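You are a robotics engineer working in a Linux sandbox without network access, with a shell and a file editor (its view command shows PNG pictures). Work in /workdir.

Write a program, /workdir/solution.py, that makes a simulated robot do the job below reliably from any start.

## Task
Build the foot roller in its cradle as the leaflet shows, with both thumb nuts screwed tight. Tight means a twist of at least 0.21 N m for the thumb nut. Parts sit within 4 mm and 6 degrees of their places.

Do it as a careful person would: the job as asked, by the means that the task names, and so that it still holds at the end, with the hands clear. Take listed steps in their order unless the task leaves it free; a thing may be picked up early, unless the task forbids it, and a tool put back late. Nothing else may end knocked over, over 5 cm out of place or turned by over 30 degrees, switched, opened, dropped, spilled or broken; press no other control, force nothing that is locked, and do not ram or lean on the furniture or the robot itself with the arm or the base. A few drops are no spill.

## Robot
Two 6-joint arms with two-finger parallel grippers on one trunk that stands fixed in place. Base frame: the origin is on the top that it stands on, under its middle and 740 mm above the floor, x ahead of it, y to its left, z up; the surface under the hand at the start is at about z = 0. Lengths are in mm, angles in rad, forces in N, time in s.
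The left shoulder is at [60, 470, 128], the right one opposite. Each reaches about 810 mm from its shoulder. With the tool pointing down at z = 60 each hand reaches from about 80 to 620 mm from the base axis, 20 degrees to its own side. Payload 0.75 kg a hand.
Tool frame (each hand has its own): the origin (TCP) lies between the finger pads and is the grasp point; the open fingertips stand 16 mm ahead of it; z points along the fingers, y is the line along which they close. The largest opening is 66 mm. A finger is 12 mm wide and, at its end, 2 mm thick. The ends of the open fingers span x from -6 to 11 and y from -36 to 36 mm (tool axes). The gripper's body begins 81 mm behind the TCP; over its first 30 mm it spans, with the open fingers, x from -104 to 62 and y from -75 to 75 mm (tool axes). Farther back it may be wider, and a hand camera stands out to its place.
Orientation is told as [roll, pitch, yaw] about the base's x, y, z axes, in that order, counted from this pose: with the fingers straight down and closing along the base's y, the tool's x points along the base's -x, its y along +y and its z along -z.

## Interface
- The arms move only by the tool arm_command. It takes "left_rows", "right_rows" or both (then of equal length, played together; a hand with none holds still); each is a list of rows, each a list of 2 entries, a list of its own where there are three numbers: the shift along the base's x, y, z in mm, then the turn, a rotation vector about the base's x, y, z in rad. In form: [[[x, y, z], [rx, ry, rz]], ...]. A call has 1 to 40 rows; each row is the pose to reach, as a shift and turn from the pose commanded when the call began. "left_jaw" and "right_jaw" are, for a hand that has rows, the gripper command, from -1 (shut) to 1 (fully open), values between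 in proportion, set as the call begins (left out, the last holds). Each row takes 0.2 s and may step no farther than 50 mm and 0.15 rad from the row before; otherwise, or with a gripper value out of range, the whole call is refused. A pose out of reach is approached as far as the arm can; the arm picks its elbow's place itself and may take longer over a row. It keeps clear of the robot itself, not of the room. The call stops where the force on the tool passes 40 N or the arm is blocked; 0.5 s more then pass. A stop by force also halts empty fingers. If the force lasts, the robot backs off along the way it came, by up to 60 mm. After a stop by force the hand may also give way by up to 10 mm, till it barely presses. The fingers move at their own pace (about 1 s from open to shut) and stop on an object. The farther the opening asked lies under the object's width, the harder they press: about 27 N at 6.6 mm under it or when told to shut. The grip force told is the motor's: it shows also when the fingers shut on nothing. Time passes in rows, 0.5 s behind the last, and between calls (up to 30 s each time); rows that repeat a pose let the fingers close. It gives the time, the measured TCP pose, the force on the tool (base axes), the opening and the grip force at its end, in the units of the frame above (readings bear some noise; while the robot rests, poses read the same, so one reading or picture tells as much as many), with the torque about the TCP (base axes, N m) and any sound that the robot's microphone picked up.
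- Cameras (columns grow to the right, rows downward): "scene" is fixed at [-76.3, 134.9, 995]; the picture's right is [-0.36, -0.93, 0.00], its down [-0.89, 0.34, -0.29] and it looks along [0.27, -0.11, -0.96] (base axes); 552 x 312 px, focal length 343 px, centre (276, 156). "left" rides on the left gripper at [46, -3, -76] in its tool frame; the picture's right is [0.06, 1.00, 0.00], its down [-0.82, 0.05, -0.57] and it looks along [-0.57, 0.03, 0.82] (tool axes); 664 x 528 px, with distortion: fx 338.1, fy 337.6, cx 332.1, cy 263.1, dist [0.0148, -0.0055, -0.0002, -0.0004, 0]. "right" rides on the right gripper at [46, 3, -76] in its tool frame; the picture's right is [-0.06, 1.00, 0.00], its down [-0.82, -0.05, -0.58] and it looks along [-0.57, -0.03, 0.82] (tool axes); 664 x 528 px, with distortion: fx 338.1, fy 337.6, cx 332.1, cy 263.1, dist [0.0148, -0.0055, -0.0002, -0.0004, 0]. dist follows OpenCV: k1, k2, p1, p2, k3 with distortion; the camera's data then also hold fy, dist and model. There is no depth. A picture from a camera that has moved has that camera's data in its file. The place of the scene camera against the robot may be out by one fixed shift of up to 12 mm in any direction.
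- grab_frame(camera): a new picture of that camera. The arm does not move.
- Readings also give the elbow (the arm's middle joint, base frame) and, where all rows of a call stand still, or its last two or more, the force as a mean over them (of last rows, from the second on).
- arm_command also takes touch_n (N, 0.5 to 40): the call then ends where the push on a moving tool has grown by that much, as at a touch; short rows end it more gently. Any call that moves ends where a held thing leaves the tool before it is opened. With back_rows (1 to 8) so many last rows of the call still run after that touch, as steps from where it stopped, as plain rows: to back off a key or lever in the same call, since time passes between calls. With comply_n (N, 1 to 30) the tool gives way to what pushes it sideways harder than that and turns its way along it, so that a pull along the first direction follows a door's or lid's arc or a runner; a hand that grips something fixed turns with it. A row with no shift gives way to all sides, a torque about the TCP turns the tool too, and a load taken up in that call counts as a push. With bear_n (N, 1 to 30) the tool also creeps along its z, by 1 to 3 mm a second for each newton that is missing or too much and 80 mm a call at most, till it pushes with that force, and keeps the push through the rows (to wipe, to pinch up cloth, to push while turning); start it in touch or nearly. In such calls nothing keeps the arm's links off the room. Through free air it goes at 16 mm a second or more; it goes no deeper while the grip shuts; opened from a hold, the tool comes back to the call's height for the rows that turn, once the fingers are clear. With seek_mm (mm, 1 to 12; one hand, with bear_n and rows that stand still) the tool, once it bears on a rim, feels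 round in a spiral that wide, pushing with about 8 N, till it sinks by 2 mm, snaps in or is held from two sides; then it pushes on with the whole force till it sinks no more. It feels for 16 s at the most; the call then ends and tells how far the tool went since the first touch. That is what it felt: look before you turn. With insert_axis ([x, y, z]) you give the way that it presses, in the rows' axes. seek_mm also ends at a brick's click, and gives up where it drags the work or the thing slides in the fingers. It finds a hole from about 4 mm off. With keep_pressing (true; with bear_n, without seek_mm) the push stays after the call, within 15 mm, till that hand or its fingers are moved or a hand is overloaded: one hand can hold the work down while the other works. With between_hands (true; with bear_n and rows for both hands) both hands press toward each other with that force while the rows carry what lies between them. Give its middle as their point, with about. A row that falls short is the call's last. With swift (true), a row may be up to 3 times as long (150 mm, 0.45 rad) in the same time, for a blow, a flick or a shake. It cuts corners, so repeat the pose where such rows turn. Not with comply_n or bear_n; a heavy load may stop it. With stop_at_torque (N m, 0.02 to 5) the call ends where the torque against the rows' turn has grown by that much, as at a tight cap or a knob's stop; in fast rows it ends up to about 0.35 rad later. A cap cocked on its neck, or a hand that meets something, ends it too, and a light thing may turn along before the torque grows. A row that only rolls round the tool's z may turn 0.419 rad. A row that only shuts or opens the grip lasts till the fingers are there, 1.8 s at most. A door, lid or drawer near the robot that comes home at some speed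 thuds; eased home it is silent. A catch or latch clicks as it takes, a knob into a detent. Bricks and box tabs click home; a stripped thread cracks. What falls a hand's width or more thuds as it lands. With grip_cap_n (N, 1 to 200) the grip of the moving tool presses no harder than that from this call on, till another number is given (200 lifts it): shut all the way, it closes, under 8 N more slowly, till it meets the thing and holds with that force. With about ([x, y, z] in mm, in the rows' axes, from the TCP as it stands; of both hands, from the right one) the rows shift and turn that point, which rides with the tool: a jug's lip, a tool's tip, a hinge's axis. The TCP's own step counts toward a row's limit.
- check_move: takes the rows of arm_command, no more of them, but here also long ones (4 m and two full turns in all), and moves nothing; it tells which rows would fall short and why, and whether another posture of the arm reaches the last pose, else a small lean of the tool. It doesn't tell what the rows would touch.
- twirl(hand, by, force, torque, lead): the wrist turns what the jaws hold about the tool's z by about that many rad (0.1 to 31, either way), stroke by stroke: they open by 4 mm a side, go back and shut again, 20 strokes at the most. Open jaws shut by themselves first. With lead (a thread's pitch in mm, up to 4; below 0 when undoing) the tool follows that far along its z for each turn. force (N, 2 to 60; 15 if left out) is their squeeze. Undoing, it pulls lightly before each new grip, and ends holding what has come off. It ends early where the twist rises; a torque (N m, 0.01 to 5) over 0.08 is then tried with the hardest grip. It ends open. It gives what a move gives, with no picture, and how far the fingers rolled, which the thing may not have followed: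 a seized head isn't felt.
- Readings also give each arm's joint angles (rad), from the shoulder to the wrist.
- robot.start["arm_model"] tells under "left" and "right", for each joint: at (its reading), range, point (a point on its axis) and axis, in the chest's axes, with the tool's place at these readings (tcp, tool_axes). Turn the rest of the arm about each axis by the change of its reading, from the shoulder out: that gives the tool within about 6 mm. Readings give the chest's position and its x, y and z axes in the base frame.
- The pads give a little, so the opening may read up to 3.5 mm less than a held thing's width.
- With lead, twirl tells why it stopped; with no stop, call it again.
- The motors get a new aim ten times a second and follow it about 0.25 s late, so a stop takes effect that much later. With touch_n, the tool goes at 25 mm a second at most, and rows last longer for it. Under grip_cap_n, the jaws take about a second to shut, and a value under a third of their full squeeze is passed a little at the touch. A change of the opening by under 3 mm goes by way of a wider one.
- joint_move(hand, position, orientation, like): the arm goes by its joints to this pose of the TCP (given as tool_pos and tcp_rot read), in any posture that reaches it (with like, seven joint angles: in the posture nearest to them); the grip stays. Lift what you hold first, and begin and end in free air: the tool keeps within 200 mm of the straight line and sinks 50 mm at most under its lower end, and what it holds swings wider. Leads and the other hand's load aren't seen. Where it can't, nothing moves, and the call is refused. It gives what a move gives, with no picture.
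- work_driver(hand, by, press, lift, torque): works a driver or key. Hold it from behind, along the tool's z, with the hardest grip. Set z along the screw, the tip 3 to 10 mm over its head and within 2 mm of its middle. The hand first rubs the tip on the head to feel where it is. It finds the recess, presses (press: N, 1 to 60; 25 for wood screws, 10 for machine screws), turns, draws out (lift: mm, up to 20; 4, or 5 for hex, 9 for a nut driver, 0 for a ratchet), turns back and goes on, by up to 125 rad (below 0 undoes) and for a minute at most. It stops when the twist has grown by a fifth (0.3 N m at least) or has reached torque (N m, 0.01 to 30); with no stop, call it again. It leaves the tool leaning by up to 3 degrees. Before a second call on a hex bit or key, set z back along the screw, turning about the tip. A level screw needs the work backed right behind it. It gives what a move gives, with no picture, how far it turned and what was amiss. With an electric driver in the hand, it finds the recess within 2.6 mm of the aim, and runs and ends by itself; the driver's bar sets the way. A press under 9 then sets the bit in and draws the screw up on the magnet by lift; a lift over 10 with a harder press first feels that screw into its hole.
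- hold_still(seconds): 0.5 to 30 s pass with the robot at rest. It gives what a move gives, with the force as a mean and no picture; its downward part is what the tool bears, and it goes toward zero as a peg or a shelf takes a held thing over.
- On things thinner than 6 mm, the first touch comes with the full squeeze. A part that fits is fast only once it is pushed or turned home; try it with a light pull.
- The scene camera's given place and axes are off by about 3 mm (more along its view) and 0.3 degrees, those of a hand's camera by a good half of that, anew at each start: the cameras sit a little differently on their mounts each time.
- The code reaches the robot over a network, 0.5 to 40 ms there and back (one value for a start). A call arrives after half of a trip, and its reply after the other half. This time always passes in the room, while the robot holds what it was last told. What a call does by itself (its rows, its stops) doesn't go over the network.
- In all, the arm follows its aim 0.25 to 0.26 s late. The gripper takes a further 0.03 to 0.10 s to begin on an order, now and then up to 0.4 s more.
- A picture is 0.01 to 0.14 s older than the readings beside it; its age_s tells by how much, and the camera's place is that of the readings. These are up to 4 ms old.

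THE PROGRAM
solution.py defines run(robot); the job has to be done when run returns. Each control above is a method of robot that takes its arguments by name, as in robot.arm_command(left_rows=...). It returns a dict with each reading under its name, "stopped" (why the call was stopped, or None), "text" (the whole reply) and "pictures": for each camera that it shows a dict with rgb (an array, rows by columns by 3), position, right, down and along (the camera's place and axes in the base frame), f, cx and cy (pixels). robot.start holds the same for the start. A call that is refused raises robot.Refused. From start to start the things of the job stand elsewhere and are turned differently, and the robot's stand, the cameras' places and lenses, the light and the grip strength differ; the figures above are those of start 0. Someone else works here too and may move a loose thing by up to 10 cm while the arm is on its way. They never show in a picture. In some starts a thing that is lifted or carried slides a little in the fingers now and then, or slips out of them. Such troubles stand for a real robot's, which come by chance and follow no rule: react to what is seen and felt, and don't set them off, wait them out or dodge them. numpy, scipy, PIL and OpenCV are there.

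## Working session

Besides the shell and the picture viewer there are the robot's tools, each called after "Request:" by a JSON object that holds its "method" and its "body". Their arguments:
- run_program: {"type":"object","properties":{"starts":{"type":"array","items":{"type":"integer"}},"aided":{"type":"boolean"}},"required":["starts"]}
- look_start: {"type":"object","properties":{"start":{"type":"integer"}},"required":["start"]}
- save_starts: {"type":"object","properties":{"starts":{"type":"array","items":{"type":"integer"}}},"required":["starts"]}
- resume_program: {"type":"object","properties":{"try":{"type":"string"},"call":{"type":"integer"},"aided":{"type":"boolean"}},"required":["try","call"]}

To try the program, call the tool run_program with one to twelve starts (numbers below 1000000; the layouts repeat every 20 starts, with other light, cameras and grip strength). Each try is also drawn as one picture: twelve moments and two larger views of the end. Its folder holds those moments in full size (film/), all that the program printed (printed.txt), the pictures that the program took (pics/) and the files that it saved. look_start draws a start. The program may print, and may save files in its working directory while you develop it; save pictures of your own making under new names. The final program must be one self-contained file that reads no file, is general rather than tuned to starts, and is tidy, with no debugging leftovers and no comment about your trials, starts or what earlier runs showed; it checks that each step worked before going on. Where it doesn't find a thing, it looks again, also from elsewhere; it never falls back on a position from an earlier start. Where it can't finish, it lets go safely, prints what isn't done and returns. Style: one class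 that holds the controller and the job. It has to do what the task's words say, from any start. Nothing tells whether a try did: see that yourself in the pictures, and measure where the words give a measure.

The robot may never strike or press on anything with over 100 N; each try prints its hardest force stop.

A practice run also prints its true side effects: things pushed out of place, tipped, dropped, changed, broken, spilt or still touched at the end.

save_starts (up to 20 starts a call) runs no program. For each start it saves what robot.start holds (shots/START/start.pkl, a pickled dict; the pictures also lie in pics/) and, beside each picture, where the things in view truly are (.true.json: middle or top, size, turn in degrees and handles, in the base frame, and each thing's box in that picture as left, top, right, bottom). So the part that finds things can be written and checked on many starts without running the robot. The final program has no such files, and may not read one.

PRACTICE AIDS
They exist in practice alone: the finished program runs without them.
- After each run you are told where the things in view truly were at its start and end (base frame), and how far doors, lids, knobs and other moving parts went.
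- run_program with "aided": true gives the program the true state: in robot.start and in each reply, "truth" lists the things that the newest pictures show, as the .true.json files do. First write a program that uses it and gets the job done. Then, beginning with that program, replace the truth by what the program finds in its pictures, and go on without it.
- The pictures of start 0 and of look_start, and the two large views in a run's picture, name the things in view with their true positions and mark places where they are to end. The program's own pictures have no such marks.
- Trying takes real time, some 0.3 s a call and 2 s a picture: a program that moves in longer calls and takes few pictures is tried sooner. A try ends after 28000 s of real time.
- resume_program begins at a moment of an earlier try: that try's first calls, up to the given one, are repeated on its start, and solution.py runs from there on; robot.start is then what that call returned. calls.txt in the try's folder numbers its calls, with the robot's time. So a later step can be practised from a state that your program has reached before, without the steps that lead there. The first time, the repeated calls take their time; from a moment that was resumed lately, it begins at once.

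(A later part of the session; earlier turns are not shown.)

View /workdir/pics/h.png

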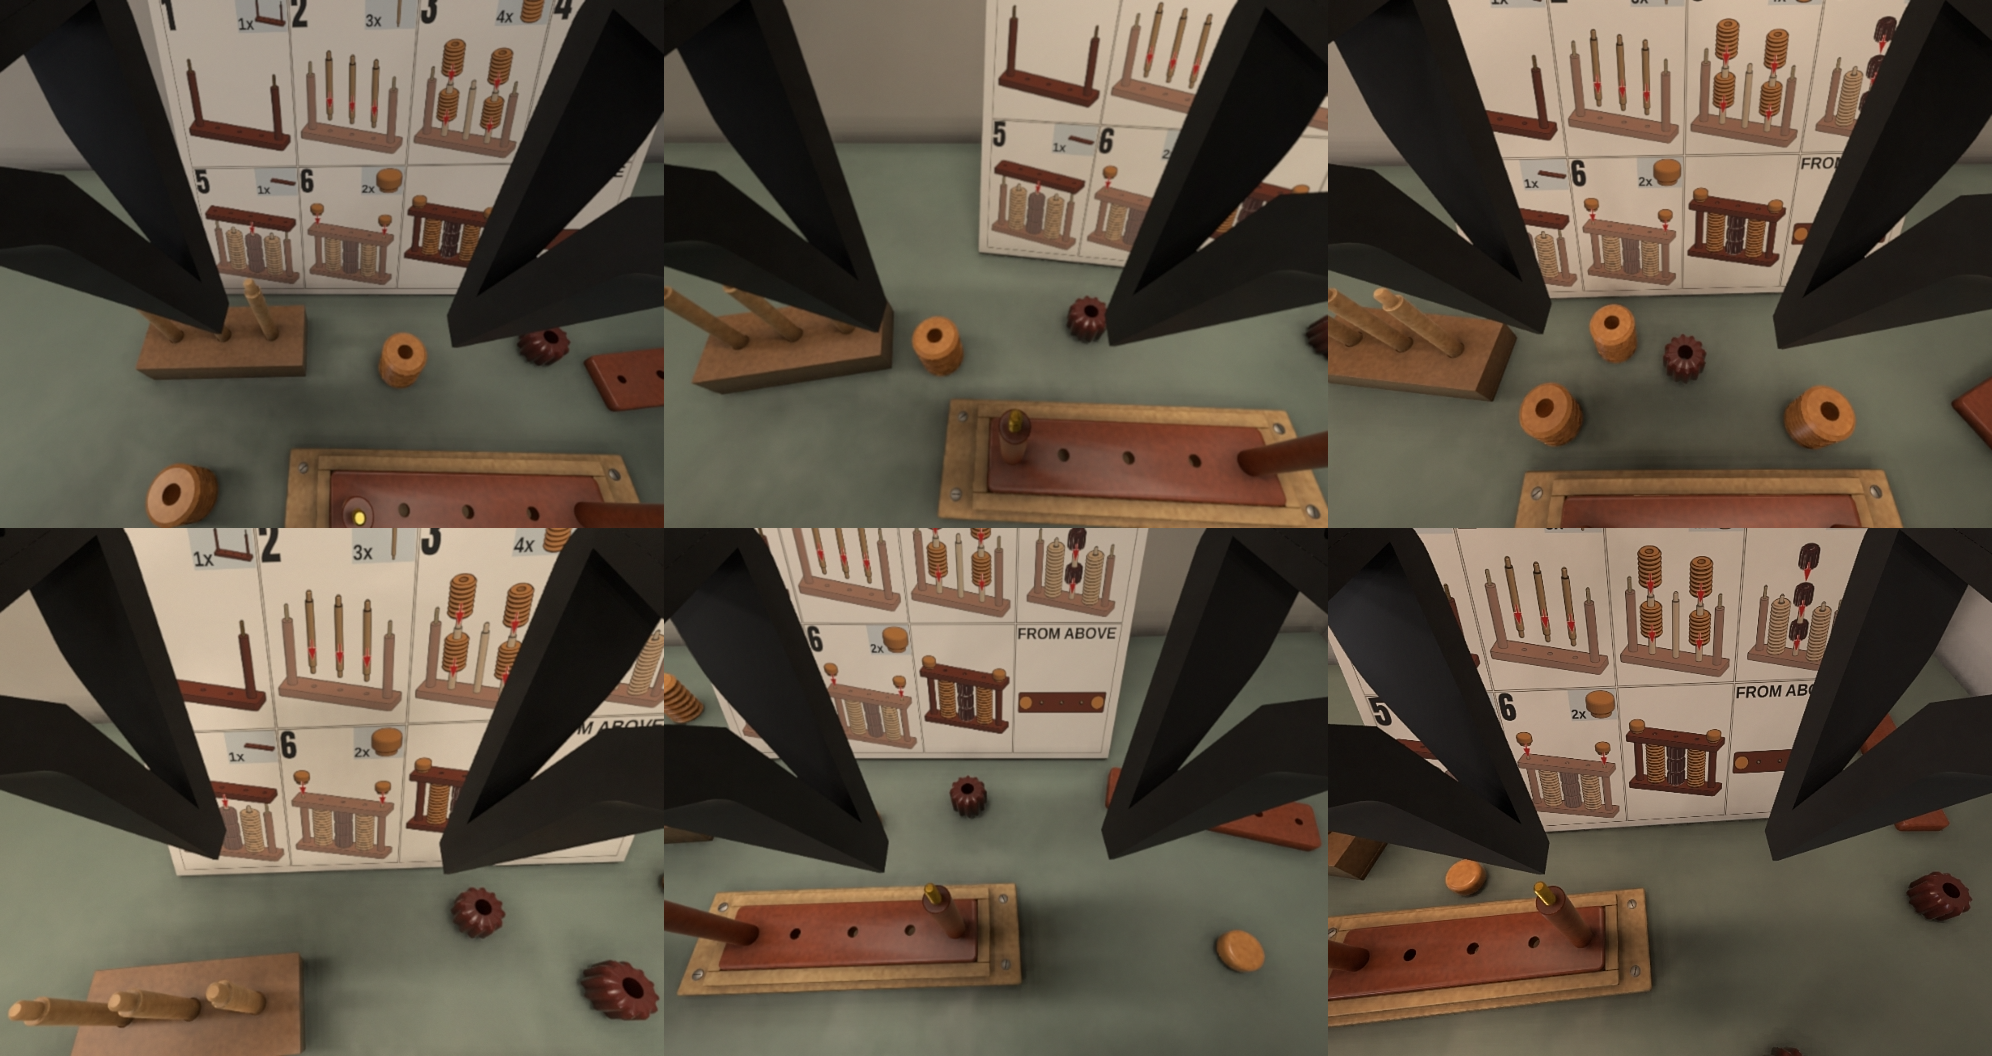

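```bash
cd /workdir && cat > solution.py <<'EOF'
import numpy as np, time, os, pickle
from scipy.spatial.transform import Rotation as Rot
def run(robot):
    print(os.getcwd(), os.listdir('.'))
    print([a for a in dir(robot) if not a.startswith('_')])
    print(robot.start.keys())
    t=time.time()
    r=robot.arm_command(right_rows=[[[0,-40*i,0],[0,0,0]] for i in range(1,5)])
    print(time.time()-t); print(r['text']); print(r.keys(), r['pictures'].keys())
    print(r.get('truth'))
    t=time.time()
    r=robot.arm_command(left_rows=[[[-25*i,-22*i,0],[0,0,0]] for i in range(1,5)])
    print(time.time()-t); print(r['text'])
    t=time.time()
    r=robot.grab_frame(camera='left')
    print(time.time()-t); print(r['text']); print(r.keys(), r['pictures'].keys())
    print(r.get('truth'))
    r=robot.check_move(left_rows=[[[0,-600,0],[0,0,0]]])
    print(r)
    r=robot.check_move(left_rows=[[[0,-60,0],[0,0,0]]])
    print(r)
    r=robot.hold_still(seconds=1)
    print(r['text'])
    for d in [1,1,1,1,1,1,1,1,-1,-1,-1,-1,-1,-1,-1,-1]:
        r=robot.arm_command(left_rows=[[[d,0,0],[0,0,0]]])
        print(d,r['time'],r['left_tool_pos'],r['left_tcp_rot'],r['left_ft_force'],r['left_joint angles'])
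    for d in [1,1,1,1,1,1,1,1,-1,-1,-1,-1,-1,-1,-1,-1]:
        r=robot.arm_command(left_rows=[[[0,0,d],[0,0,0]]])
        print(d,r['time'],r['left_tool_pos'],r['left_tcp_rot'],r['left_ft_force'],r['left_joint angles'])
EOF
python3 -c "
from PIL import Image
W=Image.new('RGB',(332*5,200*4))
for s in range(20):
    import json
    d=json.load(open(f'shots/{s}/pics/000_scene.true.json'))
    l=[t for t in d['things'] if t['name']=='roller leaflet']
    if not l: continue
    b=l[0]['box']
    W.paste(Image.open(f'shots/{s}/pics/000_scene.png').crop(b).resize((332,200),Image.LANCZOS),((s%5)*332,(s//5)*200))
W.save('pics/h.png')
"
```

```text
(no output)
```

View /workdir/pics/h.png

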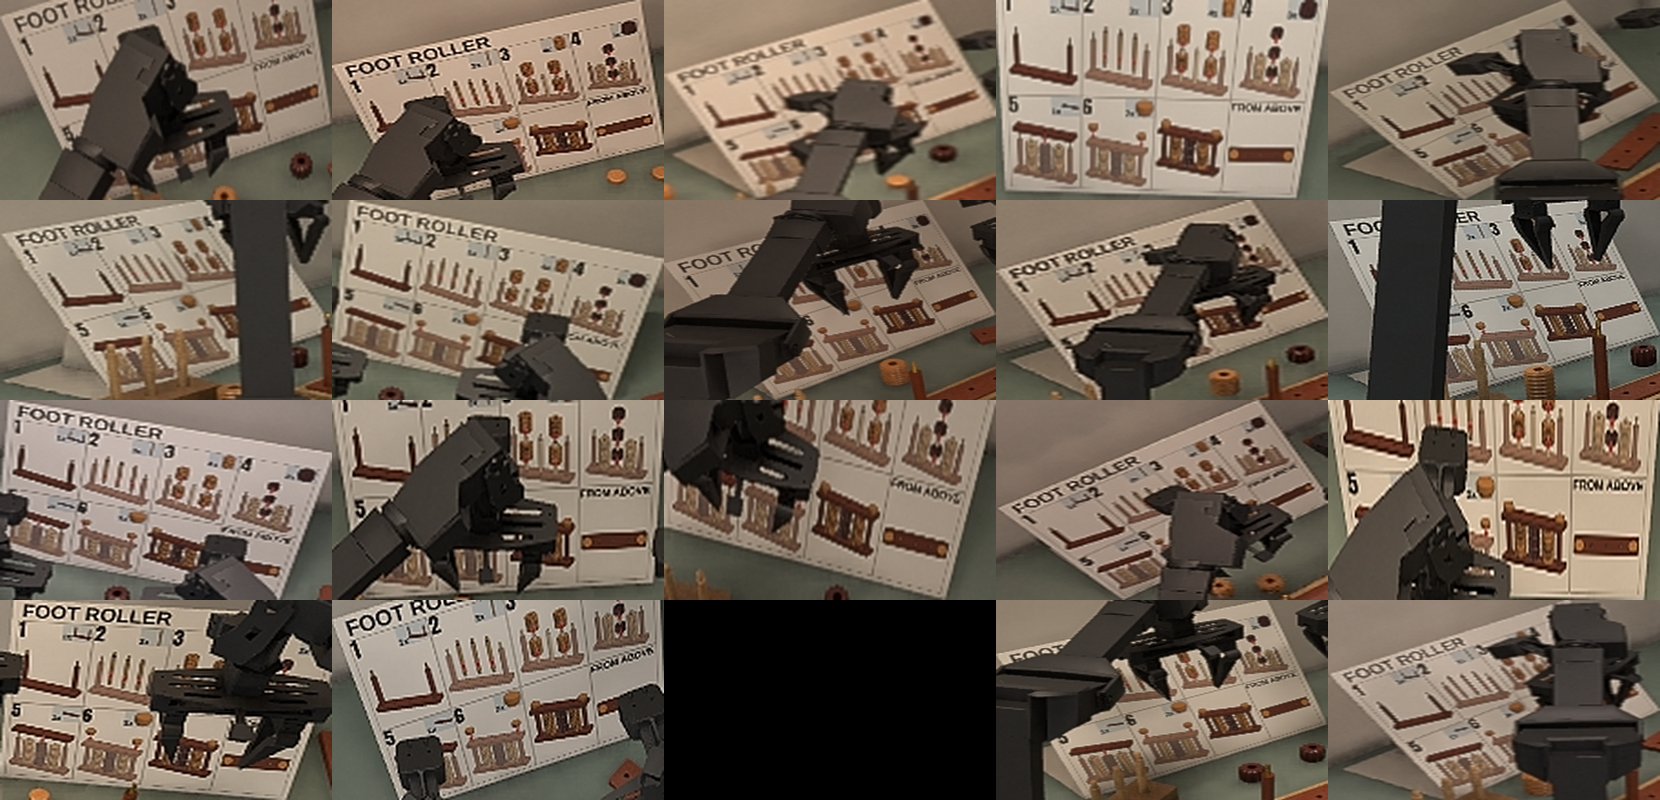

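Request:
{"method": "run_program", "body": {"starts": [0], "aided": true}}

```text
start 0: the program ran to its end; ended at 28 s after 38 calls; force stops 0; side effects: none; picture: runs/002_start0/film.png
truly, at the start (base frame, mm): upper cheek middle [390.0, -213.0, 7.0], turned 97.0 degrees; axle middle [409.0, 277.0, 69.0], turned -88.0 degrees; axle middle [410.0, 232.0, 69.0], turned -88.0 degrees; axle middle [411.0, 187.0, 69.0], turned -88.0 degrees; ribbed roller middle [135.0, 80.0, 25.0], turned -159.0 degrees; ribbed roller middle [287.0, 241.0, 25.0], turned 100.0 degrees; ribbed roller middle [205.0, 318.0, 25.0], turned -134.0 degrees; ribbed roller middle [391.0, 67.0, 25.0], turned 2.0 degrees; fluted bead middle [300.0, -217.0, 16.0], turned -37.0 degrees; fluted bead middle [412.0, -70.0, 16.0], turned 108.0 degrees; fluted bead middle [181.0, -60.0, 16.0], turned -124.0 degrees; thumb nut middle [104.0, -233.0, 11.0], turned 43.0 degrees; thumb nut middle [231.0, -322.0, 11.0], turned 63.0 degrees; roller frame middle [280.0, 30.0, 81.0], turned -90.0 degrees; axle holder middle [410.0, 232.0, 18.0], turned -88.0 degrees; roller leaflet middle [568.0, 62.0, 133.0], turned -90.0 degrees
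truly, at the end (base frame, mm): upper cheek middle [390.0, -213.0, 7.0], turned 97.0 degrees; axle middle [409.0, 277.0, 69.0], turned -88.0 degrees; axle middle [410.0, 232.0, 69.0], turned -88.0 degrees; axle middle [411.0, 187.0, 69.0], turned -88.0 degrees; ribbed roller middle [135.0, 80.0, 25.0], turned -159.0 degrees; ribbed roller middle [287.0, 241.0, 25.0], turned 100.0 degrees; ribbed roller middle [205.0, 318.0, 25.0], turned -134.0 degrees; ribbed roller middle [391.0, 67.0, 25.0], turned 2.0 degrees; fluted bead middle [300.0, -217.0, 16.0], turned -37.0 degrees; fluted bead middle [412.0, -70.0, 16.0], turned 108.0 degrees; fluted bead middle [181.0, -60.0, 16.0], turned -124.0 degrees; thumb nut middle [104.0, -233.0, 11.0], turned 43.0 degrees; thumb nut middle [231.0, -322.0, 11.0], turned 63.0 degrees; roller frame middle [280.0, 30.0, 81.0], turned -90.0 degrees; axle holder middle [410.0, 232.0, 18.0], turned -88.0 degrees; roller leaflet middle [568.0, 62.0, 133.0], turned -90.0 degrees
 258.7] [0.021, 0.009, -0.004] [2.2, -4.7, 3.8] [1.185, 0.485, 0.0, 0.771, 0.0, 1.908, 1.18]
-1 13.2 [238.1, 31.2, 258.3] [0.021, 0.009, -0.004] [3.7, -5.6, 3.5] [1.185, 0.485, 0.0, 0.773, 0.0, 1.906, 1.182]
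-1 13.9 [237.6, 31.4, 258.3] [0.021, 0.009, -0.002] [3.6, -7.4, 4.7] [1.187, 0.485, 0.0, 0.773, 0.0, 1.906, 1.183]
-1 14.7 [237.2, 31.3, 256.8] [0.025, 0.011, -0.002] [2.5, -7.8, 3.7] [1.187, 0.485, 0.0, 0.778, 0.0, 1.906, 1.185]
-1 15.4 [236.2, 31.0, 255.7] [0.026, 0.01, -0.003] [3.4, -7.9, 5.5] [1.189, 0.485, 0.0, 0.782, 0.0, 1.902, 1.185]
-1 16.1 [234.9, 30.8, 253.8] [0.03, 0.012, -0.004] [3.9, -9.5, 4.3] [1.192, 0.485, 0.0, 0.789, 0.0, 1.901, 1.189]
1 16.9 [234.8, 30.9, 253.8] [0.032, 0.012, -0.004] [3.2, -7.9, 2.5] [1.192, 0.485, 0.0, 0.789, 0.0, 1.901, 1.189]
1 17.6 [234.3, 31.7, 253.9] [0.035, 0.014, -0.003] [1.1, -1.0, -0.9] [1.192, 0.485, 0.0, 0.789, 0.0, 1.906, 1.189]
1 18.3 [234.1, 32.5, 257.0] [0.035, 0.014, -0.003] [-1.5, 5.6, -5.3] [1.192, 0.485, 0.0, 0.778, 0.0, 1.916, 1.189]
1 19.1 [233.9, 32.8, 258.4] [0.035, 0.014, -0.003] [-1.5, 5.5, -4.8] [1.192, 0.485, 0.0, 0.775, 0.0, 1.92, 1.189]
1 19.8 [233.9, 32.9, 258.5] [0.035, 0.014, -0.003] [-1.6, 5.4, -4.3] [1.192, 0.483, 0.0, 0.773, 0.0, 1.922, 1.189]
1 20.6 [233.6, 33.3, 260.2] [0.033, 0.013, -0.004] [-1.3, 5.4, -4.9] [1.192, 0.483, 0.0, 0.768, 0.0, 1.925, 1.189]
1 21.3 [233.6, 33.4, 262.8] [0.031, 0.013, -0.004] [-3.3, 6.5, -5.4] [1.192, 0.483, 0.0, 0.759, 0.0, 1.932, 1.189]
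1 22.0 [233.4, 33.7, 266.9] [0.024, 0.009, -0.004] [-3.6, 9.6, -6.8] [1.192, 0.483, 0.0, 0.745, 0.0, 1.939, 1.189]
-1 22.8 [233.8, 32.9, 267.0] [0.021, 0.009, -0.004] [-0.5, 1.3, 0.8] [1.192, 0.483, 0.0, 0.744, 0.0, 1.937, 1.189]
-1 23.5 [233.9, 32.0, 266.9] [0.017, 0.007, -0.004] [2.3, -4.6, 3.6] [1.192, 0.483, 0.0, 0.744, 0.0, 1.932, 1.189]
-1 24.2 [234.2, 32.0, 263.3] [0.023, 0.008, -0.004] [3.0, -6.6, 4.1] [1.192, 0.485, 0.0, 0.756, 0.0, 1.925, 1.189]
-1 25.0 [234.2, 31.8, 261.7] [0.024, 0.008, -0.004] [2.6, -6.8, 5.0] [1.192, 0.485, 0.0, 0.761, 0.0, 1.922, 1.189]
-1 25.7 [234.3, 31.5, 259.8] [0.024, 0.01, -0.004] [3.7, -7.1, 5.0] [1.192, 0.485, 0.0, 0.768, 0.0, 1.916, 1.189]
-1 26.4 [234.4, 31.1, 256.8] [0.028, 0.011, -0.003] [3.3, -7.7, 4.5] [1.192, 0.485, 0.0, 0.78, 0.0, 1.909, 1.189]
-1 27.2 [234.5, 30.7, 255.0] [0.03, 0.013, -0.003] [3.8, -8.9, 4.5] [1.192, 0.485, 0.0, 0.785, 0.0, 1.904, 1.189]
-1 27.9 [234.6, 30.6, 254.6] [0.03, 0.011, -0.003] [4.2, -9.2, 5.3] [1.192, 0.483, 0.0, 0.787, 0.0, 1.902, 1.189]
```

```bash
cd /workdir && ls runs runs/002_start0 runs/002_start0/pics | head -40; cut -c1-420 runs/002_start0/printed.txt | head -110; head -8 runs/002_start0/calls.txt
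```

```text
runs:
002_start0

runs/002_start0:
calls.txt
film
film.png
pics
printed.txt
solution.py

runs/002_start0/pics:
000_left.json
000_left.png
000_right.json
000_right.png
000_scene.json
000_scene.png
003_left.json
003_left.png
/workdir/runs/002_start0 ['.link', 'solution.py', 'printed.txt', 'pics']
['Refused', 'start']
dict_keys(['stopped', 'text', 'time', 'left_tool_pos', 'left_tcp_rot', 'left_ft_force', 'left_ft_torque', 'left_opening', 'left_finger_force', 'left_joint angles', 'left_elbow', 'right_tool_pos', 'right_tcp_rot', 'right_ft_force', 'right_ft_torque', 'right_opening', 'right_finger_force', 'right_joint angles', 'right_elbow', 'chest position', 'chest axes', 'truth', 'pictures', 'arm_model'])
1.687119722366333
time: 1.4
left_tool_pos: [331.4, 121.1, 258.9]
left_tcp_rot: [0.023, 0.017, -0.003]
left_ft_force: [-2.3, 2.1, -2.4]
left_ft_torque: [-0.06, 0.07, -0.04]
left_opening: 66.0
left_finger_force: 0.0
left_joint angles: [0.909, 0.337, 0.0, 1.009, 0.0, 1.826, 0.904]
left_elbow: [152.9, 348.5, 393.1]
right_tool_pos: [313.9, -318.7, 237.9]
right_tcp_rot: [-0.012, 0.016, 0.004]
right_ft_force: [3.0, 2.2, 0.8]
right_ft_torque: [0.03, -0.02, -0.1]
right_opening: 65.8
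right_finger_force: 0.0
right_joint angles: [0.539, -0.197, 0.0, 1.756, -0.002, 1.604, 0.534]
right_elbow: [59.6, -468.0, 436.1]
right joints allow a turn about the tool's z of: [2.443, -3.491]
chest position: [-0.0, 0.1, 127.9]
chest axes: [[1.0, 0.0, 0.0], [0.0, 1.0, 0.0], [0.0, 0.0, 1.0]]
dict_keys(['stopped', 'text', 'time', 'left_tool_pos', 'left_tcp_rot', 'left_ft_force', 'left_ft_torque', 'left_opening', 'left_finger_force', 'left_joint angles', 'left_elbow', 'right_tool_pos', 'right_tcp_rot', 'right_ft_force', 'right_ft_torque', 'right_opening', 'right_finger_force', 'right_joint angles', 'right_elbow', "right joints allow a turn about the tool's z of", 'chest position', 'chest axes', 'truth', 'p
[{'name': 'upper cheek', 'centre': [390.0, -213.0, 7.0], 'size': [200.0, 48.0, 14.0], 'yaw': 97.0, 'tilt': 0, 'foot_top_z': [0.0, 14.0]}, {'name': 'axle', 'centre': [409.0, 277.0, 69.0], 'size': [12.0, 12.0, 125.0], 'yaw': -88.0, 'tilt': 0, 'foot_top_z': [6.0, 131.0]}, {'name': 'axle', 'centre': [410.0, 232.0, 69.0], 'size': [12.0, 12.0, 125.0], 'yaw': -88.0, 'tilt': 0, 'foot_top_z': [6.0, 131.0]}, {'name': 'axle', '
1.926159381866455
time: 2.7
left_tool_pos: [232.1, 34.4, 259.5]
left_tcp_rot: [0.026, 0.01, -0.009]
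left_ft_force: [-3.4, 9.5, -4.8]
left_ft_torque: [-0.01, -0.03, -0.03]
left_opening: 66.0
left_finger_force: 0.0
left_joint angles: [1.194, 0.466, 0.0, 0.799, 0.0, 1.904, 1.185]
left_elbow: [129.0, 294.5, 370.6]
right_tool_pos: [313.5, -319.0, 237.5]
right_tcp_rot: [-0.014, 0.018, 0.004]
right_ft_force: [4.0, 1.8, 1.8]
right_ft_torque: [-0.01, 0.01, -0.06]
right_opening: 65.8
right_finger_force: 0.0
right_joint angles: [0.539, -0.197, 0.0, 1.758, -0.002, 1.604, 0.534]
right_elbow: [59.6, -468.0, 436.1]
left joints allow a turn about the tool's z of: [4.189, -1.745]
chest position: [-0.0, 0.1, 127.9]
chest axes: [[1.0, 0.0, 0.0], [0.0, 1.0, 0.0], [0.0, 0.0, 1.0]]
1.2060520648956299
taken
dict_keys(['stopped', 'text', 'taken', 'truth', 'pictures']) dict_keys(['left'])
[{'name': 'upper cheek', 'centre': [390.0, -213.0, 7.0], 'size': [200.0, 48.0, 14.0], 'yaw': 97.0, 'tilt': 0, 'foot_top_z': [0.0, 14.0]}, {'name': 'axle', 'centre': [409.0, 277.0, 69.0], 'size': [12.0, 12.0, 125.0], 'yaw': -88.0, 'tilt': 0, 'foot_top_z': [6.0, 131.0]}, {'name': 'axle', 'centre': [410.0, 232.0, 69.0], 'size': [12.0, 12.0, 125.0], 'yaw': -88.0, 'tilt': 0, 'foot_top_z': [6.0, 131.0]}, {'name': 'axle', '
{'stopped': None, 'text': 'left hand would fall short: row 1 (row 1: the arm is stretched; short by 566.0 mm and 0.0 rad; no clear posture reaches the last pose from here)', 'left hand would fall short': 'row 1 (row 1: the arm is stretched; short by 566.0 mm and 0.0 rad; no clear posture reaches the last pose from here)', 'truth': [{'name': 'upper cheek', 'centre': [390.0, -213.0, 7.0], 'size': [200.0, 48.0, 14.0], '
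{'stopped': None, 'text': 'left hand would fall short: row 1 (row 1: the arm is stretched; short by 26.0 mm and 0.0 rad; no clear posture reaches the last pose from here; it does with the tool turned by [-0.524, 0.0, 0.0] rad about the base axes)', 'left hand would fall short': 'row 1 (row 1: the arm is stretched; short by 26.0 mm and 0.0 rad; no clear posture reaches the last pose from here; it does with the tool tu
time: 4.3
left_tool_pos: [232.2, 34.0, 259.9]
left_tcp_rot: [0.026, 0.01, -0.007]
left_ft_force: [-3.6, 8.9, -5.3]
left_mean force: [-3.72, 9.7, -5.42]
left_ft_torque: [-0.05, -0.01, -0.02]
left_opening: 66.0
left_finger_force: 0.1
left_joint angles: [1.194, 0.468, 0.0, 0.796, 0.0, 1.906, 1.185]
left_elbow: [129.0, 294.5, 370.6]
right_tool_pos: [313.4, -319.1, 237.5]
right_tcp_rot: [-0.014, 0.018, 0.004]
right_ft_force: [4.3, 2.2, 2.3]
right_mean force: [3.65, 2.55, 1.72]
right_ft_torque: [0.01, 0.03, -0.05]
right_opening: 65.8
right_finger_force: 0.0
right_joint angles: [0.539, -0.197, 0.0, 1.758, -0.002, 1.604, 0.534]
right_elbow: [58.9, -468.0, 431.5]
chest position: [-0.0, 0.1, 127.9]
chest axes: [[1.0, 0.0, 0.0], [0.0, 1.0, 0.0], [0.0, 0.0, 1.0]]
1 5.1 [232.4, 33.5, 258.9] [0.028, 0.01, -0.007] [-3.2, 10.1, -5.5] [1.194, 0.469, 0.0, 0.796, 0.0, 1.906, 1.185]
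1 5.8 [232.5, 33.1, 259.0] [0.026, 0.011, -0.007] [-3.9, 9.6, -5.4] [1.194, 0.471, 0.0, 0.792, 0.0, 1.906, 1.187]
1 6.5 [232.7, 33.0, 259.5] [0.026, 0.011, -0.007] [-4.3, 9.3, -6.2] [1.194, 0.475, 0.0, 0.787, 0.0, 1.909, 1.187]
1 7.3 [233.2, 32.8, 259.5] [0.026, 0.011, -0.007] [-5.0, 10.1, -5.2] [1.194, 0.476, 0.0, 0.784, 0.0, 1.911, 1.187]
1 8.0 [234.4, 32.7, 259.8] [0.026, 0.011, -0.005] [-4.6, 8.9, -5.0] [1.192, 0.478, 0.0, 0.778, 0.0, 1.913, 1.185]
1 8.8 [235.1, 33.1, 259.7] [0.026, 0.011, -0.004] [-3.8, 7.3, -4.7] [1.19, 0.478, 0.0, 0.778, 0.0, 1.913, 1.185]
1 9.5 [235.7, 33.4, 259.8] [0.026, 0.011, -0.004] [-3.4, 8.7, -4.0] [1.189, 0.478, 0.0, 0.778, 0.0, 1.913, 1.183]
1 10.2 [237.4, 33.0, 259.2] [0.026, 0.011, -0.004] [-5.2, 10.6, -5.6] [1.185, 0.483, 0.0, 0.773, 0.0, 1.913, 1.182]
-1 11.0 [237.5, 32.8, 259.6] [0.026, 0.011, -0.004] [-2.7, 7.4, -4.2] [1.185, 0.485, 0.0, 0.77, 0.0, 1.916, 1.18]
-1 11.7 [237.5, 32.8, 259.6] [0.026, 0.011, -0.004] [-3.1, 7.1, -4.2] [1.185, 0.485, 0.0, 0.77, 0.0, 1.916, 1.18]
-1 12.4 [238.1, 31.3, 258.7] [0.021, 0.009, -0.004] [2.2, -4.7, 3.8] [1.185, 0.485, 0.0, 0.771, 0.0, 1.908, 1.18]
-1 13.2 [238.1, 31.2, 258.3] [0.021, 0.009, -0.004] [3.7, -5.6, 3.5] [1.185, 0.485, 0.0, 0.773, 0.0, 1.906, 1.182]
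-1 13.9 [237.6, 31.4, 258.3] [0.021, 0.009, -0.002] [3.6, -7.4, 4.7] [1.187, 0.485, 0.0, 0.773, 0.0, 1.906, 1.183]
-1 14.7 [237.2, 31.3, 256.8] [0.025, 0.011, -0.002] [2.5, -7.8, 3.7] [1.187, 0.485, 0.0, 0.778, 0.0, 1.906, 1.185]
-1 15.4 [236.2, 31.0, 255.7] [0.026, 0.01, -0.003] [3.4, -7.9, 5.5] [1.189, 0.485, 0.0, 0.782, 0.0, 1.902, 1.185]
-1 16.1 [234.9, 30.8, 253.8] [0.03, 0.012, -0.004] [3.9, -9.5, 4.3] [1.192, 0.485, 0.0, 0.789, 0.0, 1.901, 1.189]
1 16.9 [234.8, 30.9, 253.8] [0.032, 0.012, -0.004] [3.2, -7.9, 2.5] [1.192, 0.485, 0.0, 0.789, 0.0, 1.901, 1.189]
1 17.6 [234.3, 31.7, 253.9] [0.035, 0.014, -0.003] [1.1, -1.0, -0.9] [1.192, 0.485, 0.0, 0.789, 0.0, 1.906, 1.189]
1 18.3 [234.1, 32.5, 257.0] [0.035, 0.014, -0.003] [-1.5, 5.6, -5.3] [1.192, 0.485, 0.0, 0.778, 0.0, 1.916, 1.189]
1 19.1 [233.9, 32.8, 258.4] [0.035, 0.014, -0.003] [-1.5, 5.5, -4.8] [1.192, 0.485, 0.0, 0.775, 0.0, 1.92, 1.189]
1 19.8 [233.9, 32.9, 258.5] [0.035, 0.014, -0.003] [-1.6, 5.4, -4.3] [1.192, 0.483, 0.0, 0.773, 0.0, 1.922, 1.189]
1 20.6 [233.6, 33.3, 260.2] [0.033, 0.013, -0.004] [-1.3, 5.4, -4.9] [1.192, 0.483, 0.0, 0.768, 0.0, 1.925, 1.189]
1 21.3 [233.6, 33.4, 262.8] [0.031, 0.013, -0.004] [-3.3, 6.5, -5.4] [1.192, 0.483, 0.0, 0.759, 0.0, 1.932, 1.189]
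1 22.0 [233.4, 33.7, 266.9] [0.024, 0.009, -0.004] [-3.6, 9.6, -6.8] [1.192, 0.483, 0.0, 0.745, 0.0, 1.939, 1.189]
-1 22.8 [233.8, 32.9, 267.0] [0.021, 0.009, -0.004] [-0.5, 1.3, 0.8] [1.192, 0.483, 0.0, 0.744, 0.0, 1.937, 1.189]
-1 23.5 [233.9, 32.0, 266.9] [0.017, 0.007, -0.004] [2.3, -4.6, 3.6] [1.192, 0.483, 0.0, 0.744, 0.0, 1.932, 1.189]
-1 24.2 [234.2, 32.0, 263.3] [0.023, 0.008, -0.004] [3.0, -6.6, 4.1] [1.192, 0.485, 0.0, 0.756, 0.0, 1.925, 1.189]
-1 25.0 [234.2, 31.8, 261.7] [0.024, 0.008, -0.004] [2.6, -6.8, 5.0] [1.192, 0.485, 0.0, 0.761, 0.0, 1.922, 1.189]
-1 25.7 [234.3, 31.5, 259.8] [0.024, 0.01, -0.004] [3.7, -7.1, 5.0] [1.192, 0.485, 0.0, 0.768, 0.0, 1.916, 1.189]
-1 26.4 [234.4, 31.1, 256.8] [0.028, 0.011, -0.003] [3.3, -7.7, 4.5] [1.192, 0.485, 0.0, 0.78, 0.0, 1.909, 1.189]
-1 27.2 [234.5, 30.7, 255.0] [0.03, 0.013, -0.003] [3.8, -8.9, 4.5] [1.192, 0.485, 0.0, 0.785, 0.0, 1.904, 1.189]
-1 27.9 [234.6, 30.6, 254.6] [0.03, 0.011, -0.003] [4.2, -9.2, 5.3] [1.192, 0.483, 0.0, 0.787, 0.0, 1.902, 1.189]
1 1.4 s arm_command
2 2.7 s arm_command
3 2.7 s grab_frame
4 2.8 s check_move
5 2.8 s check_move
6 4.3 s hold_still
7 5.1 s arm_command
8 5.8 s arm_command
```

```bash
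mkdir -p /workdir/dev && cd /workdir && cat > dev/lib0.py <<'EOF'
import numpy as np, pickle, time
from scipy.spatial.transform import Rotation as Rot
R0=np.diag([-1.,1,-1])
SH={'left':np.array([60,470,128.]),'right':np.array([60,-470,128.])}
def rv(v): return Rot.from_rotvec(v).as_matrix()
def lg(R): return Rot.from_matrix(R).as_rotvec()
def ori(yaw,lean=0,spin=0): return rv([0,0,yaw])@rv([0,-lean,0])@rv([0,0,spin])@R0
def az(h,p): return np.arctan2(p[1]-SH[h][1],p[0]-SH[h][0])
class B:
    def __init__(s,robot):
        s.robot=robot; s.r=robot.start; s.log=[]
        s.cmd={h:s.read(h) for h in SH}
    def read(s,h):
        return np.array(s.r[h+'_tool_pos']),Rot.from_euler('xyz',s.r[h+'_tcp_rot']).as_matrix()@R0
    def move(s,h,p,R,jaw=None,step=40,hold=0,**kw):
        p=np.array(p,float);p0,Ra=s.cmd[h]
        d=p-p0;w=lg(R@Ra.T)
        n=int(max(1,np.ceil(np.linalg.norm(d)/step),np.ceil(np.linalg.norm(w)/0.14)))
        rows=[[(d*i/n).tolist(),(w*i/n).tolist()] for i in range(1,n+1)]
        rows+=[rows[-1]]*hold
        a={h+'_rows':rows}
        if jaw is not None:a[h+'_jaw']=jaw
        t=time.time()
        s.r=s.robot.arm_command(**a,**kw)
        s.cmd[h]=(p,R)
        if s.r['stopped']: print('STOP',h,p,s.r['stopped'])
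        s.log.append(dict(kind='move',h=h,cmd=s.cmd[h],real=time.time()-t,r={k:v for k,v in s.r.items() if k!='pictures'}))
        return s.r
    def snap(s,h,tag=''):
        g=s.robot.grab_frame(camera=h)
        s.log.append(dict(kind='pic',h=h,tag=tag,pic=g['pictures'][h],truth=g.get('truth'),cmd=s.cmd.get(h),r={k:v for k,v in s.r.items() if k!='pictures'}))
    def save(s):
        pickle.dump(dict(log=s.log,model=s.robot.start.get('arm_model')),open('log.pkl','wb'))
EOF
cat > solution.py <<'EOF'
import sys; sys.path.insert(0,'/workdir/dev')
from lib0 import *
def run(robot):
    b=B(robot); t=time.time()
    try:
        def go(h,p,lean=0,spin=0,tag='',**k):
            b.move(h,p,ori(az(h,p),lean,spin),**k); b.snap(h,tag)
        go('right',[300,-300,235])
        go('left',[280,120,230],tag='f')
        go('left',[280,70,200],tag='f')
        go('left',[280,30,190],tag='f')
        go('left',[280,30,190],spin=1.1,tag='f')
        go('left',[230,30,190],spin=1.1,tag='f')
        go('left',[200,30,150],spin=1.25,tag='f')
        go('left',[200,30,105],spin=1.25,tag='f')
        go('left',[220,100,125],spin=1.15,tag='f')
        go('left',[220,100,200],spin=1.15,tag='f')
        go('left',[280,30,190],lean=0.35,tag='f')
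        go('left',[280,-10,190],lean=0.35,tag='f')
        go('left',[330,232,190],spin=0.72,tag='ax')
        go('left',[370,232,125],spin=0.65,tag='ax')
        go('left',[330,232,190],spin=0.72,tag='ax')
        go('left',[287,241,120],tag='ro')
        go('left',[270,258,85],tag='ro')
        go('left',[250,278,85],lean=0.5,tag='ro')
        go('left',[250,200,200])
        go('right',[300,-217,110],tag='be')
        go('right',[290,-227,65],tag='be')
        go('right',[390,-213,110],tag='ch')
        go('right',[370,-213,70],spin=-0.6,tag='ch')
        go('right',[231,-322,110],tag='nu')
        go('right',[215,-336,55],tag='nu')
        go('right',[250,-250,200])
        go('right',[200,-60,220],lean=0.0)
        b.move('left',[200,170,230],ori(-np.pi/2,0.9)); b.snap('left','grip')
        b.move('right',[200,-60,220],ori(0,0)); b.snap('left','grip')
        b.move('right',[200,-60,220],ori(np.pi/2,0),jaw=-1,hold=3); b.snap('left','grip'); b.snap('right','shut')
    finally:
        b.save(); print(time.time()-t,b.r['time'])
EOF
```

```text
(no output)
```

Request:
{"method": "run_program", "body": {"starts": [0]}}

```text
start 0: the program ran to its end; ended at 45 s after 61 calls; force stops 0; side effects: none; picture: runs/003_start0/film.png
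truly, at the start (base frame, mm): upper cheek middle [390.0, -213.0, 7.0], turned 97.0 degrees; axle middle [409.0, 277.0, 69.0], turned -88.0 degrees; axle middle [410.0, 232.0, 69.0], turned -88.0 degrees; axle middle [411.0, 187.0, 69.0], turned -88.0 degrees; ribbed roller middle [135.0, 80.0, 25.0], turned -159.0 degrees; ribbed roller middle [287.0, 241.0, 25.0], turned 100.0 degrees; ribbed roller middle [205.0, 318.0, 25.0], turned -134.0 degrees; ribbed roller middle [391.0, 67.0, 25.0], turned 2.0 degrees; fluted bead middle [300.0, -217.0, 16.0], turned -37.0 degrees; fluted bead middle [412.0, -70.0, 16.0], turned 108.0 degrees; fluted bead middle [181.0, -60.0, 16.0], turned -124.0 degrees; thumb nut middle [104.0, -233.0, 11.0], turned 43.0 degrees; thumb nut middle [231.0, -322.0, 11.0], turned 63.0 degrees; roller frame middle [280.0, 30.0, 81.0], turned -90.0 degrees; axle holder middle [410.0, 232.0, 18.0], turned -88.0 degrees; roller leaflet middle [568.0, 62.0, 133.0], turned -90.0 degrees
truly, at the end (base frame, mm): upper cheek middle [390.0, -213.0, 7.0], turned 97.0 degrees; axle middle [409.0, 277.0, 69.0], turned -88.0 degrees; axle middle [410.0, 232.0, 69.0], turned -88.0 degrees; axle middle [411.0, 187.0, 69.0], turned -88.0 degrees; ribbed roller middle [135.0, 80.0, 25.0], turned -159.0 degrees; ribbed roller middle [287.0, 241.0, 25.0], turned 100.0 degrees; ribbed roller middle [205.0, 318.0, 25.0], turned -134.0 degrees; ribbed roller middle [391.0, 67.0, 25.0], turned 2.0 degrees; fluted bead middle [300.0, -217.0, 16.0], turned -37.0 degrees; fluted bead middle [412.0, -70.0, 16.0], turned 108.0 degrees; fluted bead middle [181.0, -60.0, 16.0], turned -124.0 degrees; thumb nut middle [104.0, -233.0, 11.0], turned 43.0 degrees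; thumb nut middle [231.0, -322.0, 11.0], turned 63.0 degrees; roller frame middle [280.0, 30.0, 81.0], turned -90.0 degrees; axle holder middle [410.0, 232.0, 18.0], turned -88.0 degrees; roller leaflet middle [568.0, 62.0, 133.0], turned -90.0 degrees
84.31764388084412 44.8
```

```bash
cd /workdir && cat > dev/mont.py <<'EOF'
import numpy as np, cv2
def mont(ims,cols,out,scale=1.0,labels=None,rot=True):
    ims=[np.ascontiguousarray(i[::-1,::-1]) if rot else i.copy() for i in ims]
    ims=[cv2.resize(i,None,fx=scale,fy=scale,interpolation=cv2.INTER_AREA if scale<1 else cv2.INTER_CUBIC) for i in ims]
    h=max(i.shape[0] for i in ims);w=max(i.shape[1] for i in ims)
    rows=(len(ims)+cols-1)//cols
    W=np.zeros((h*rows,w*cols,3),np.uint8)
    for k,i in enumerate(ims):
        cv2.putText(i,str(labels[k] if labels is not None else k),(4,16),0,0.5,(255,255,0),1)
        W[k//cols*h:k//cols*h+i.shape[0],k%cols*w:k%cols*w+i.shape[1]]=i
    cv2.imwrite(out,W[...,::-1])
EOF
python3 -c "
import sys; sys.path.insert(0,'dev')
from mont import *; import pickle
L=pickle.load(open('runs/003_start0/log.pkl','rb'))['log']
print([round(l['real'],1) for l in L if l['kind']=='move'])
P=[l for l in L if l['kind']=='pic']
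mont([p['pic']['rgb'] for p in P],6,'pics/h.png',0.45)
"
```

```text
[1.5, 2.5, 1.2, 1.2, 2.6, 1.2, 1.3, 0.8, 1.2, 1.0, 1.9, 0.9, 2.9, 1.2, 1.2, 2.2, 1.2, 1.1, 1.6, 1.7, 1.2, 1.0, 1.9, 1.2, 1.1, 1.7, 1.8, 1.9, 2.3, 2.9]
```

View /workdir/pics/h.png

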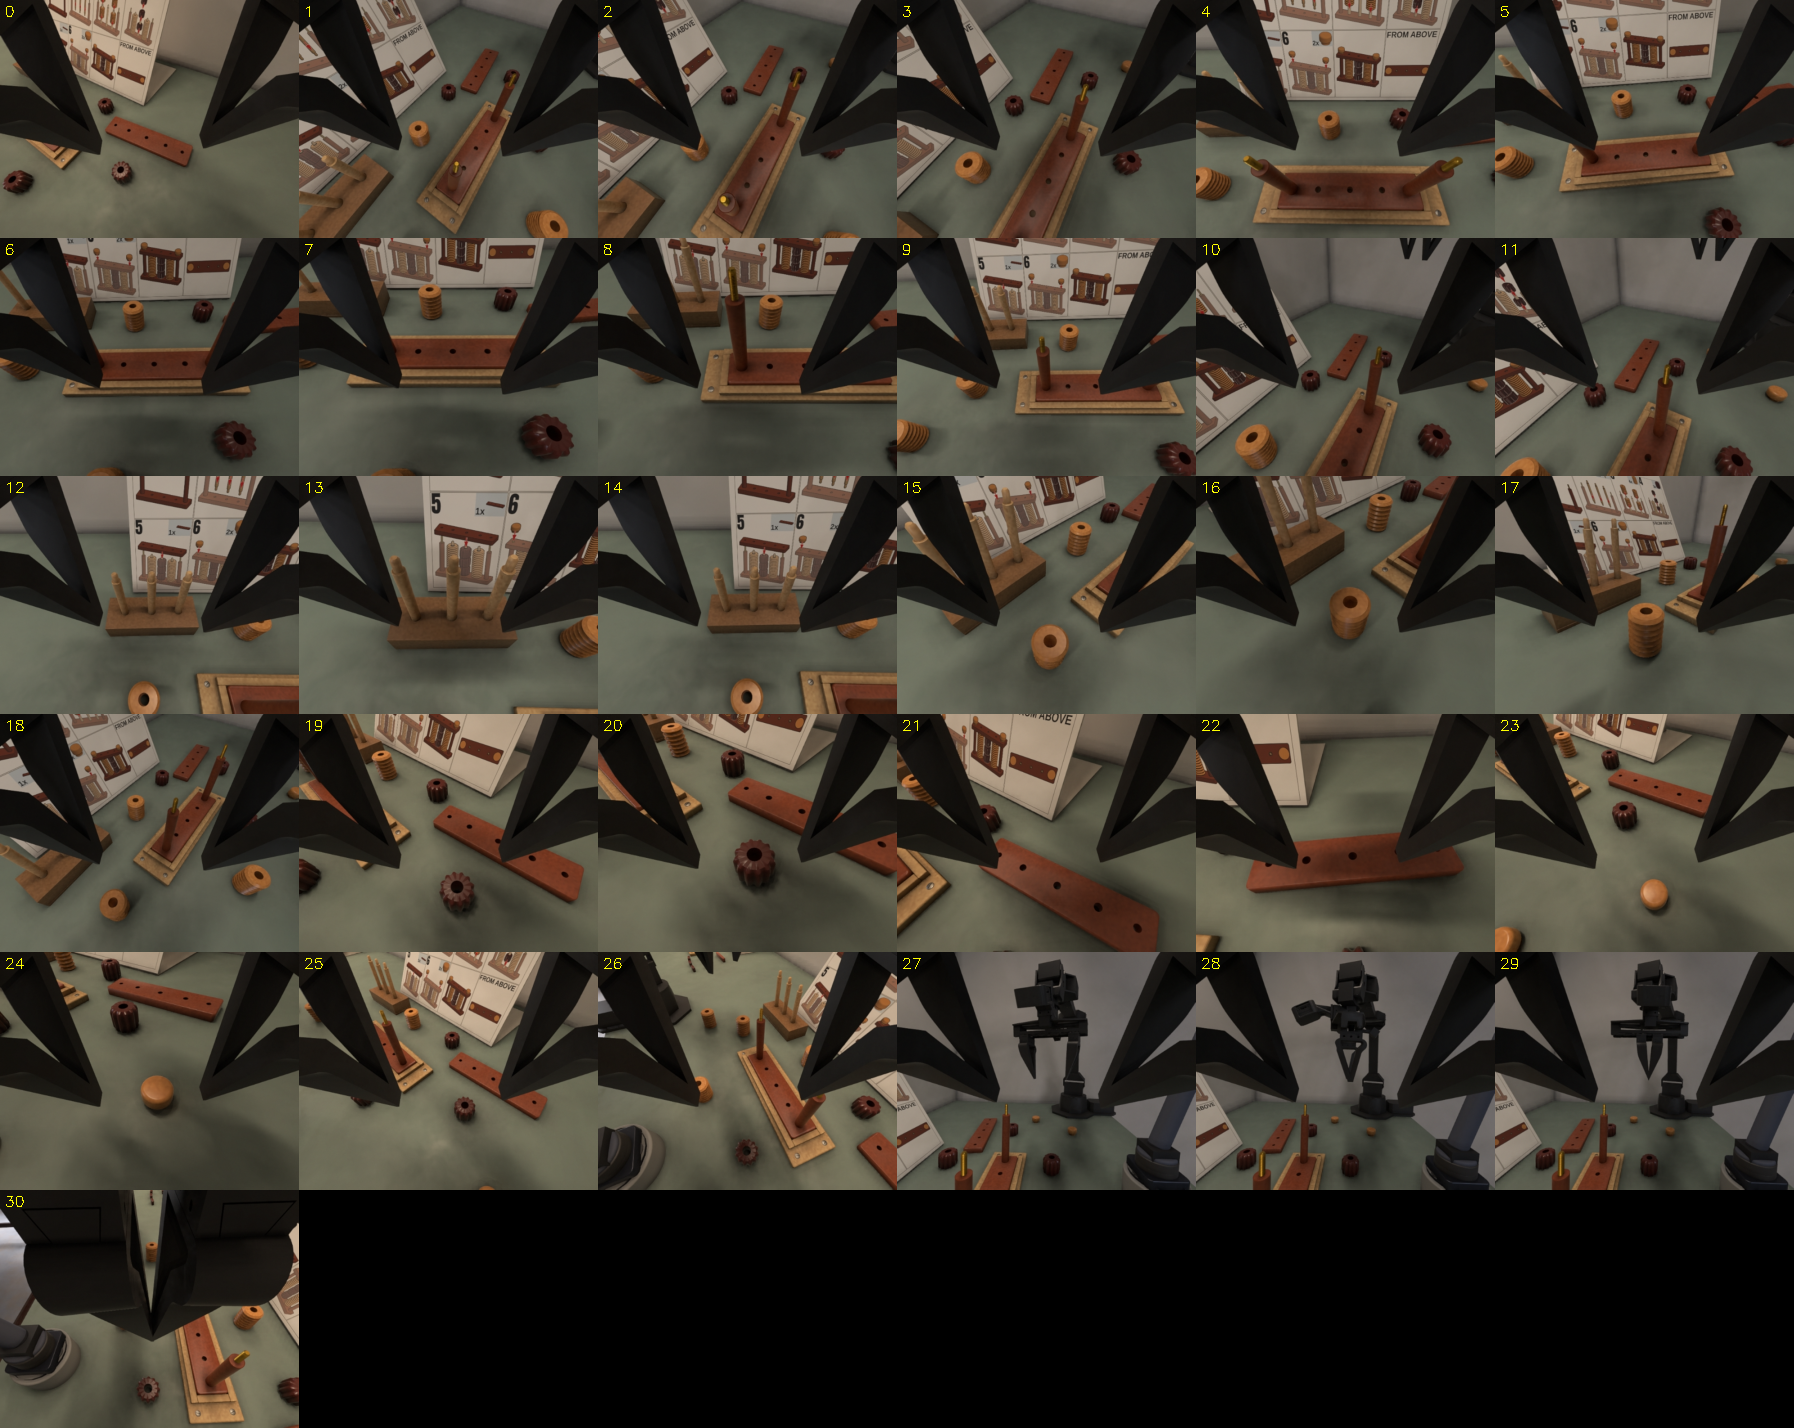

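```bash
cd /workdir && python3 -c "
import sys; sys.path.insert(0,'dev')
from mont import *; import pickle
L=pickle.load(open('runs/003_start0/log.pkl','rb'))['log']
P=[l for l in L if l['kind']=='pic']
g=lambda i:(255*(P[i]['pic']['rgb'][::-1,::-1]/255.)**0.7).astype(np.uint8)
cv2.imwrite('pics/h.png',cv2.resize(g(4)[320:528,80:620],None,fx=3,fy=3,interpolation=cv2.INTER_CUBIC)[...,::-1])
c=lambda i,x,y:g(i)[y-60:y+60,x-60:x+60]
mont([c(8,298,110),c(13,342,220),c(17,335,345),c(20,347,330),c(24,347,315),c(22,345,310),c(15,338,378),c(19,352,395),c(8,300,310),c(2,280,440)],5,'pics/h2.png',3,rot=False)
"
```

```text
(no output)
```

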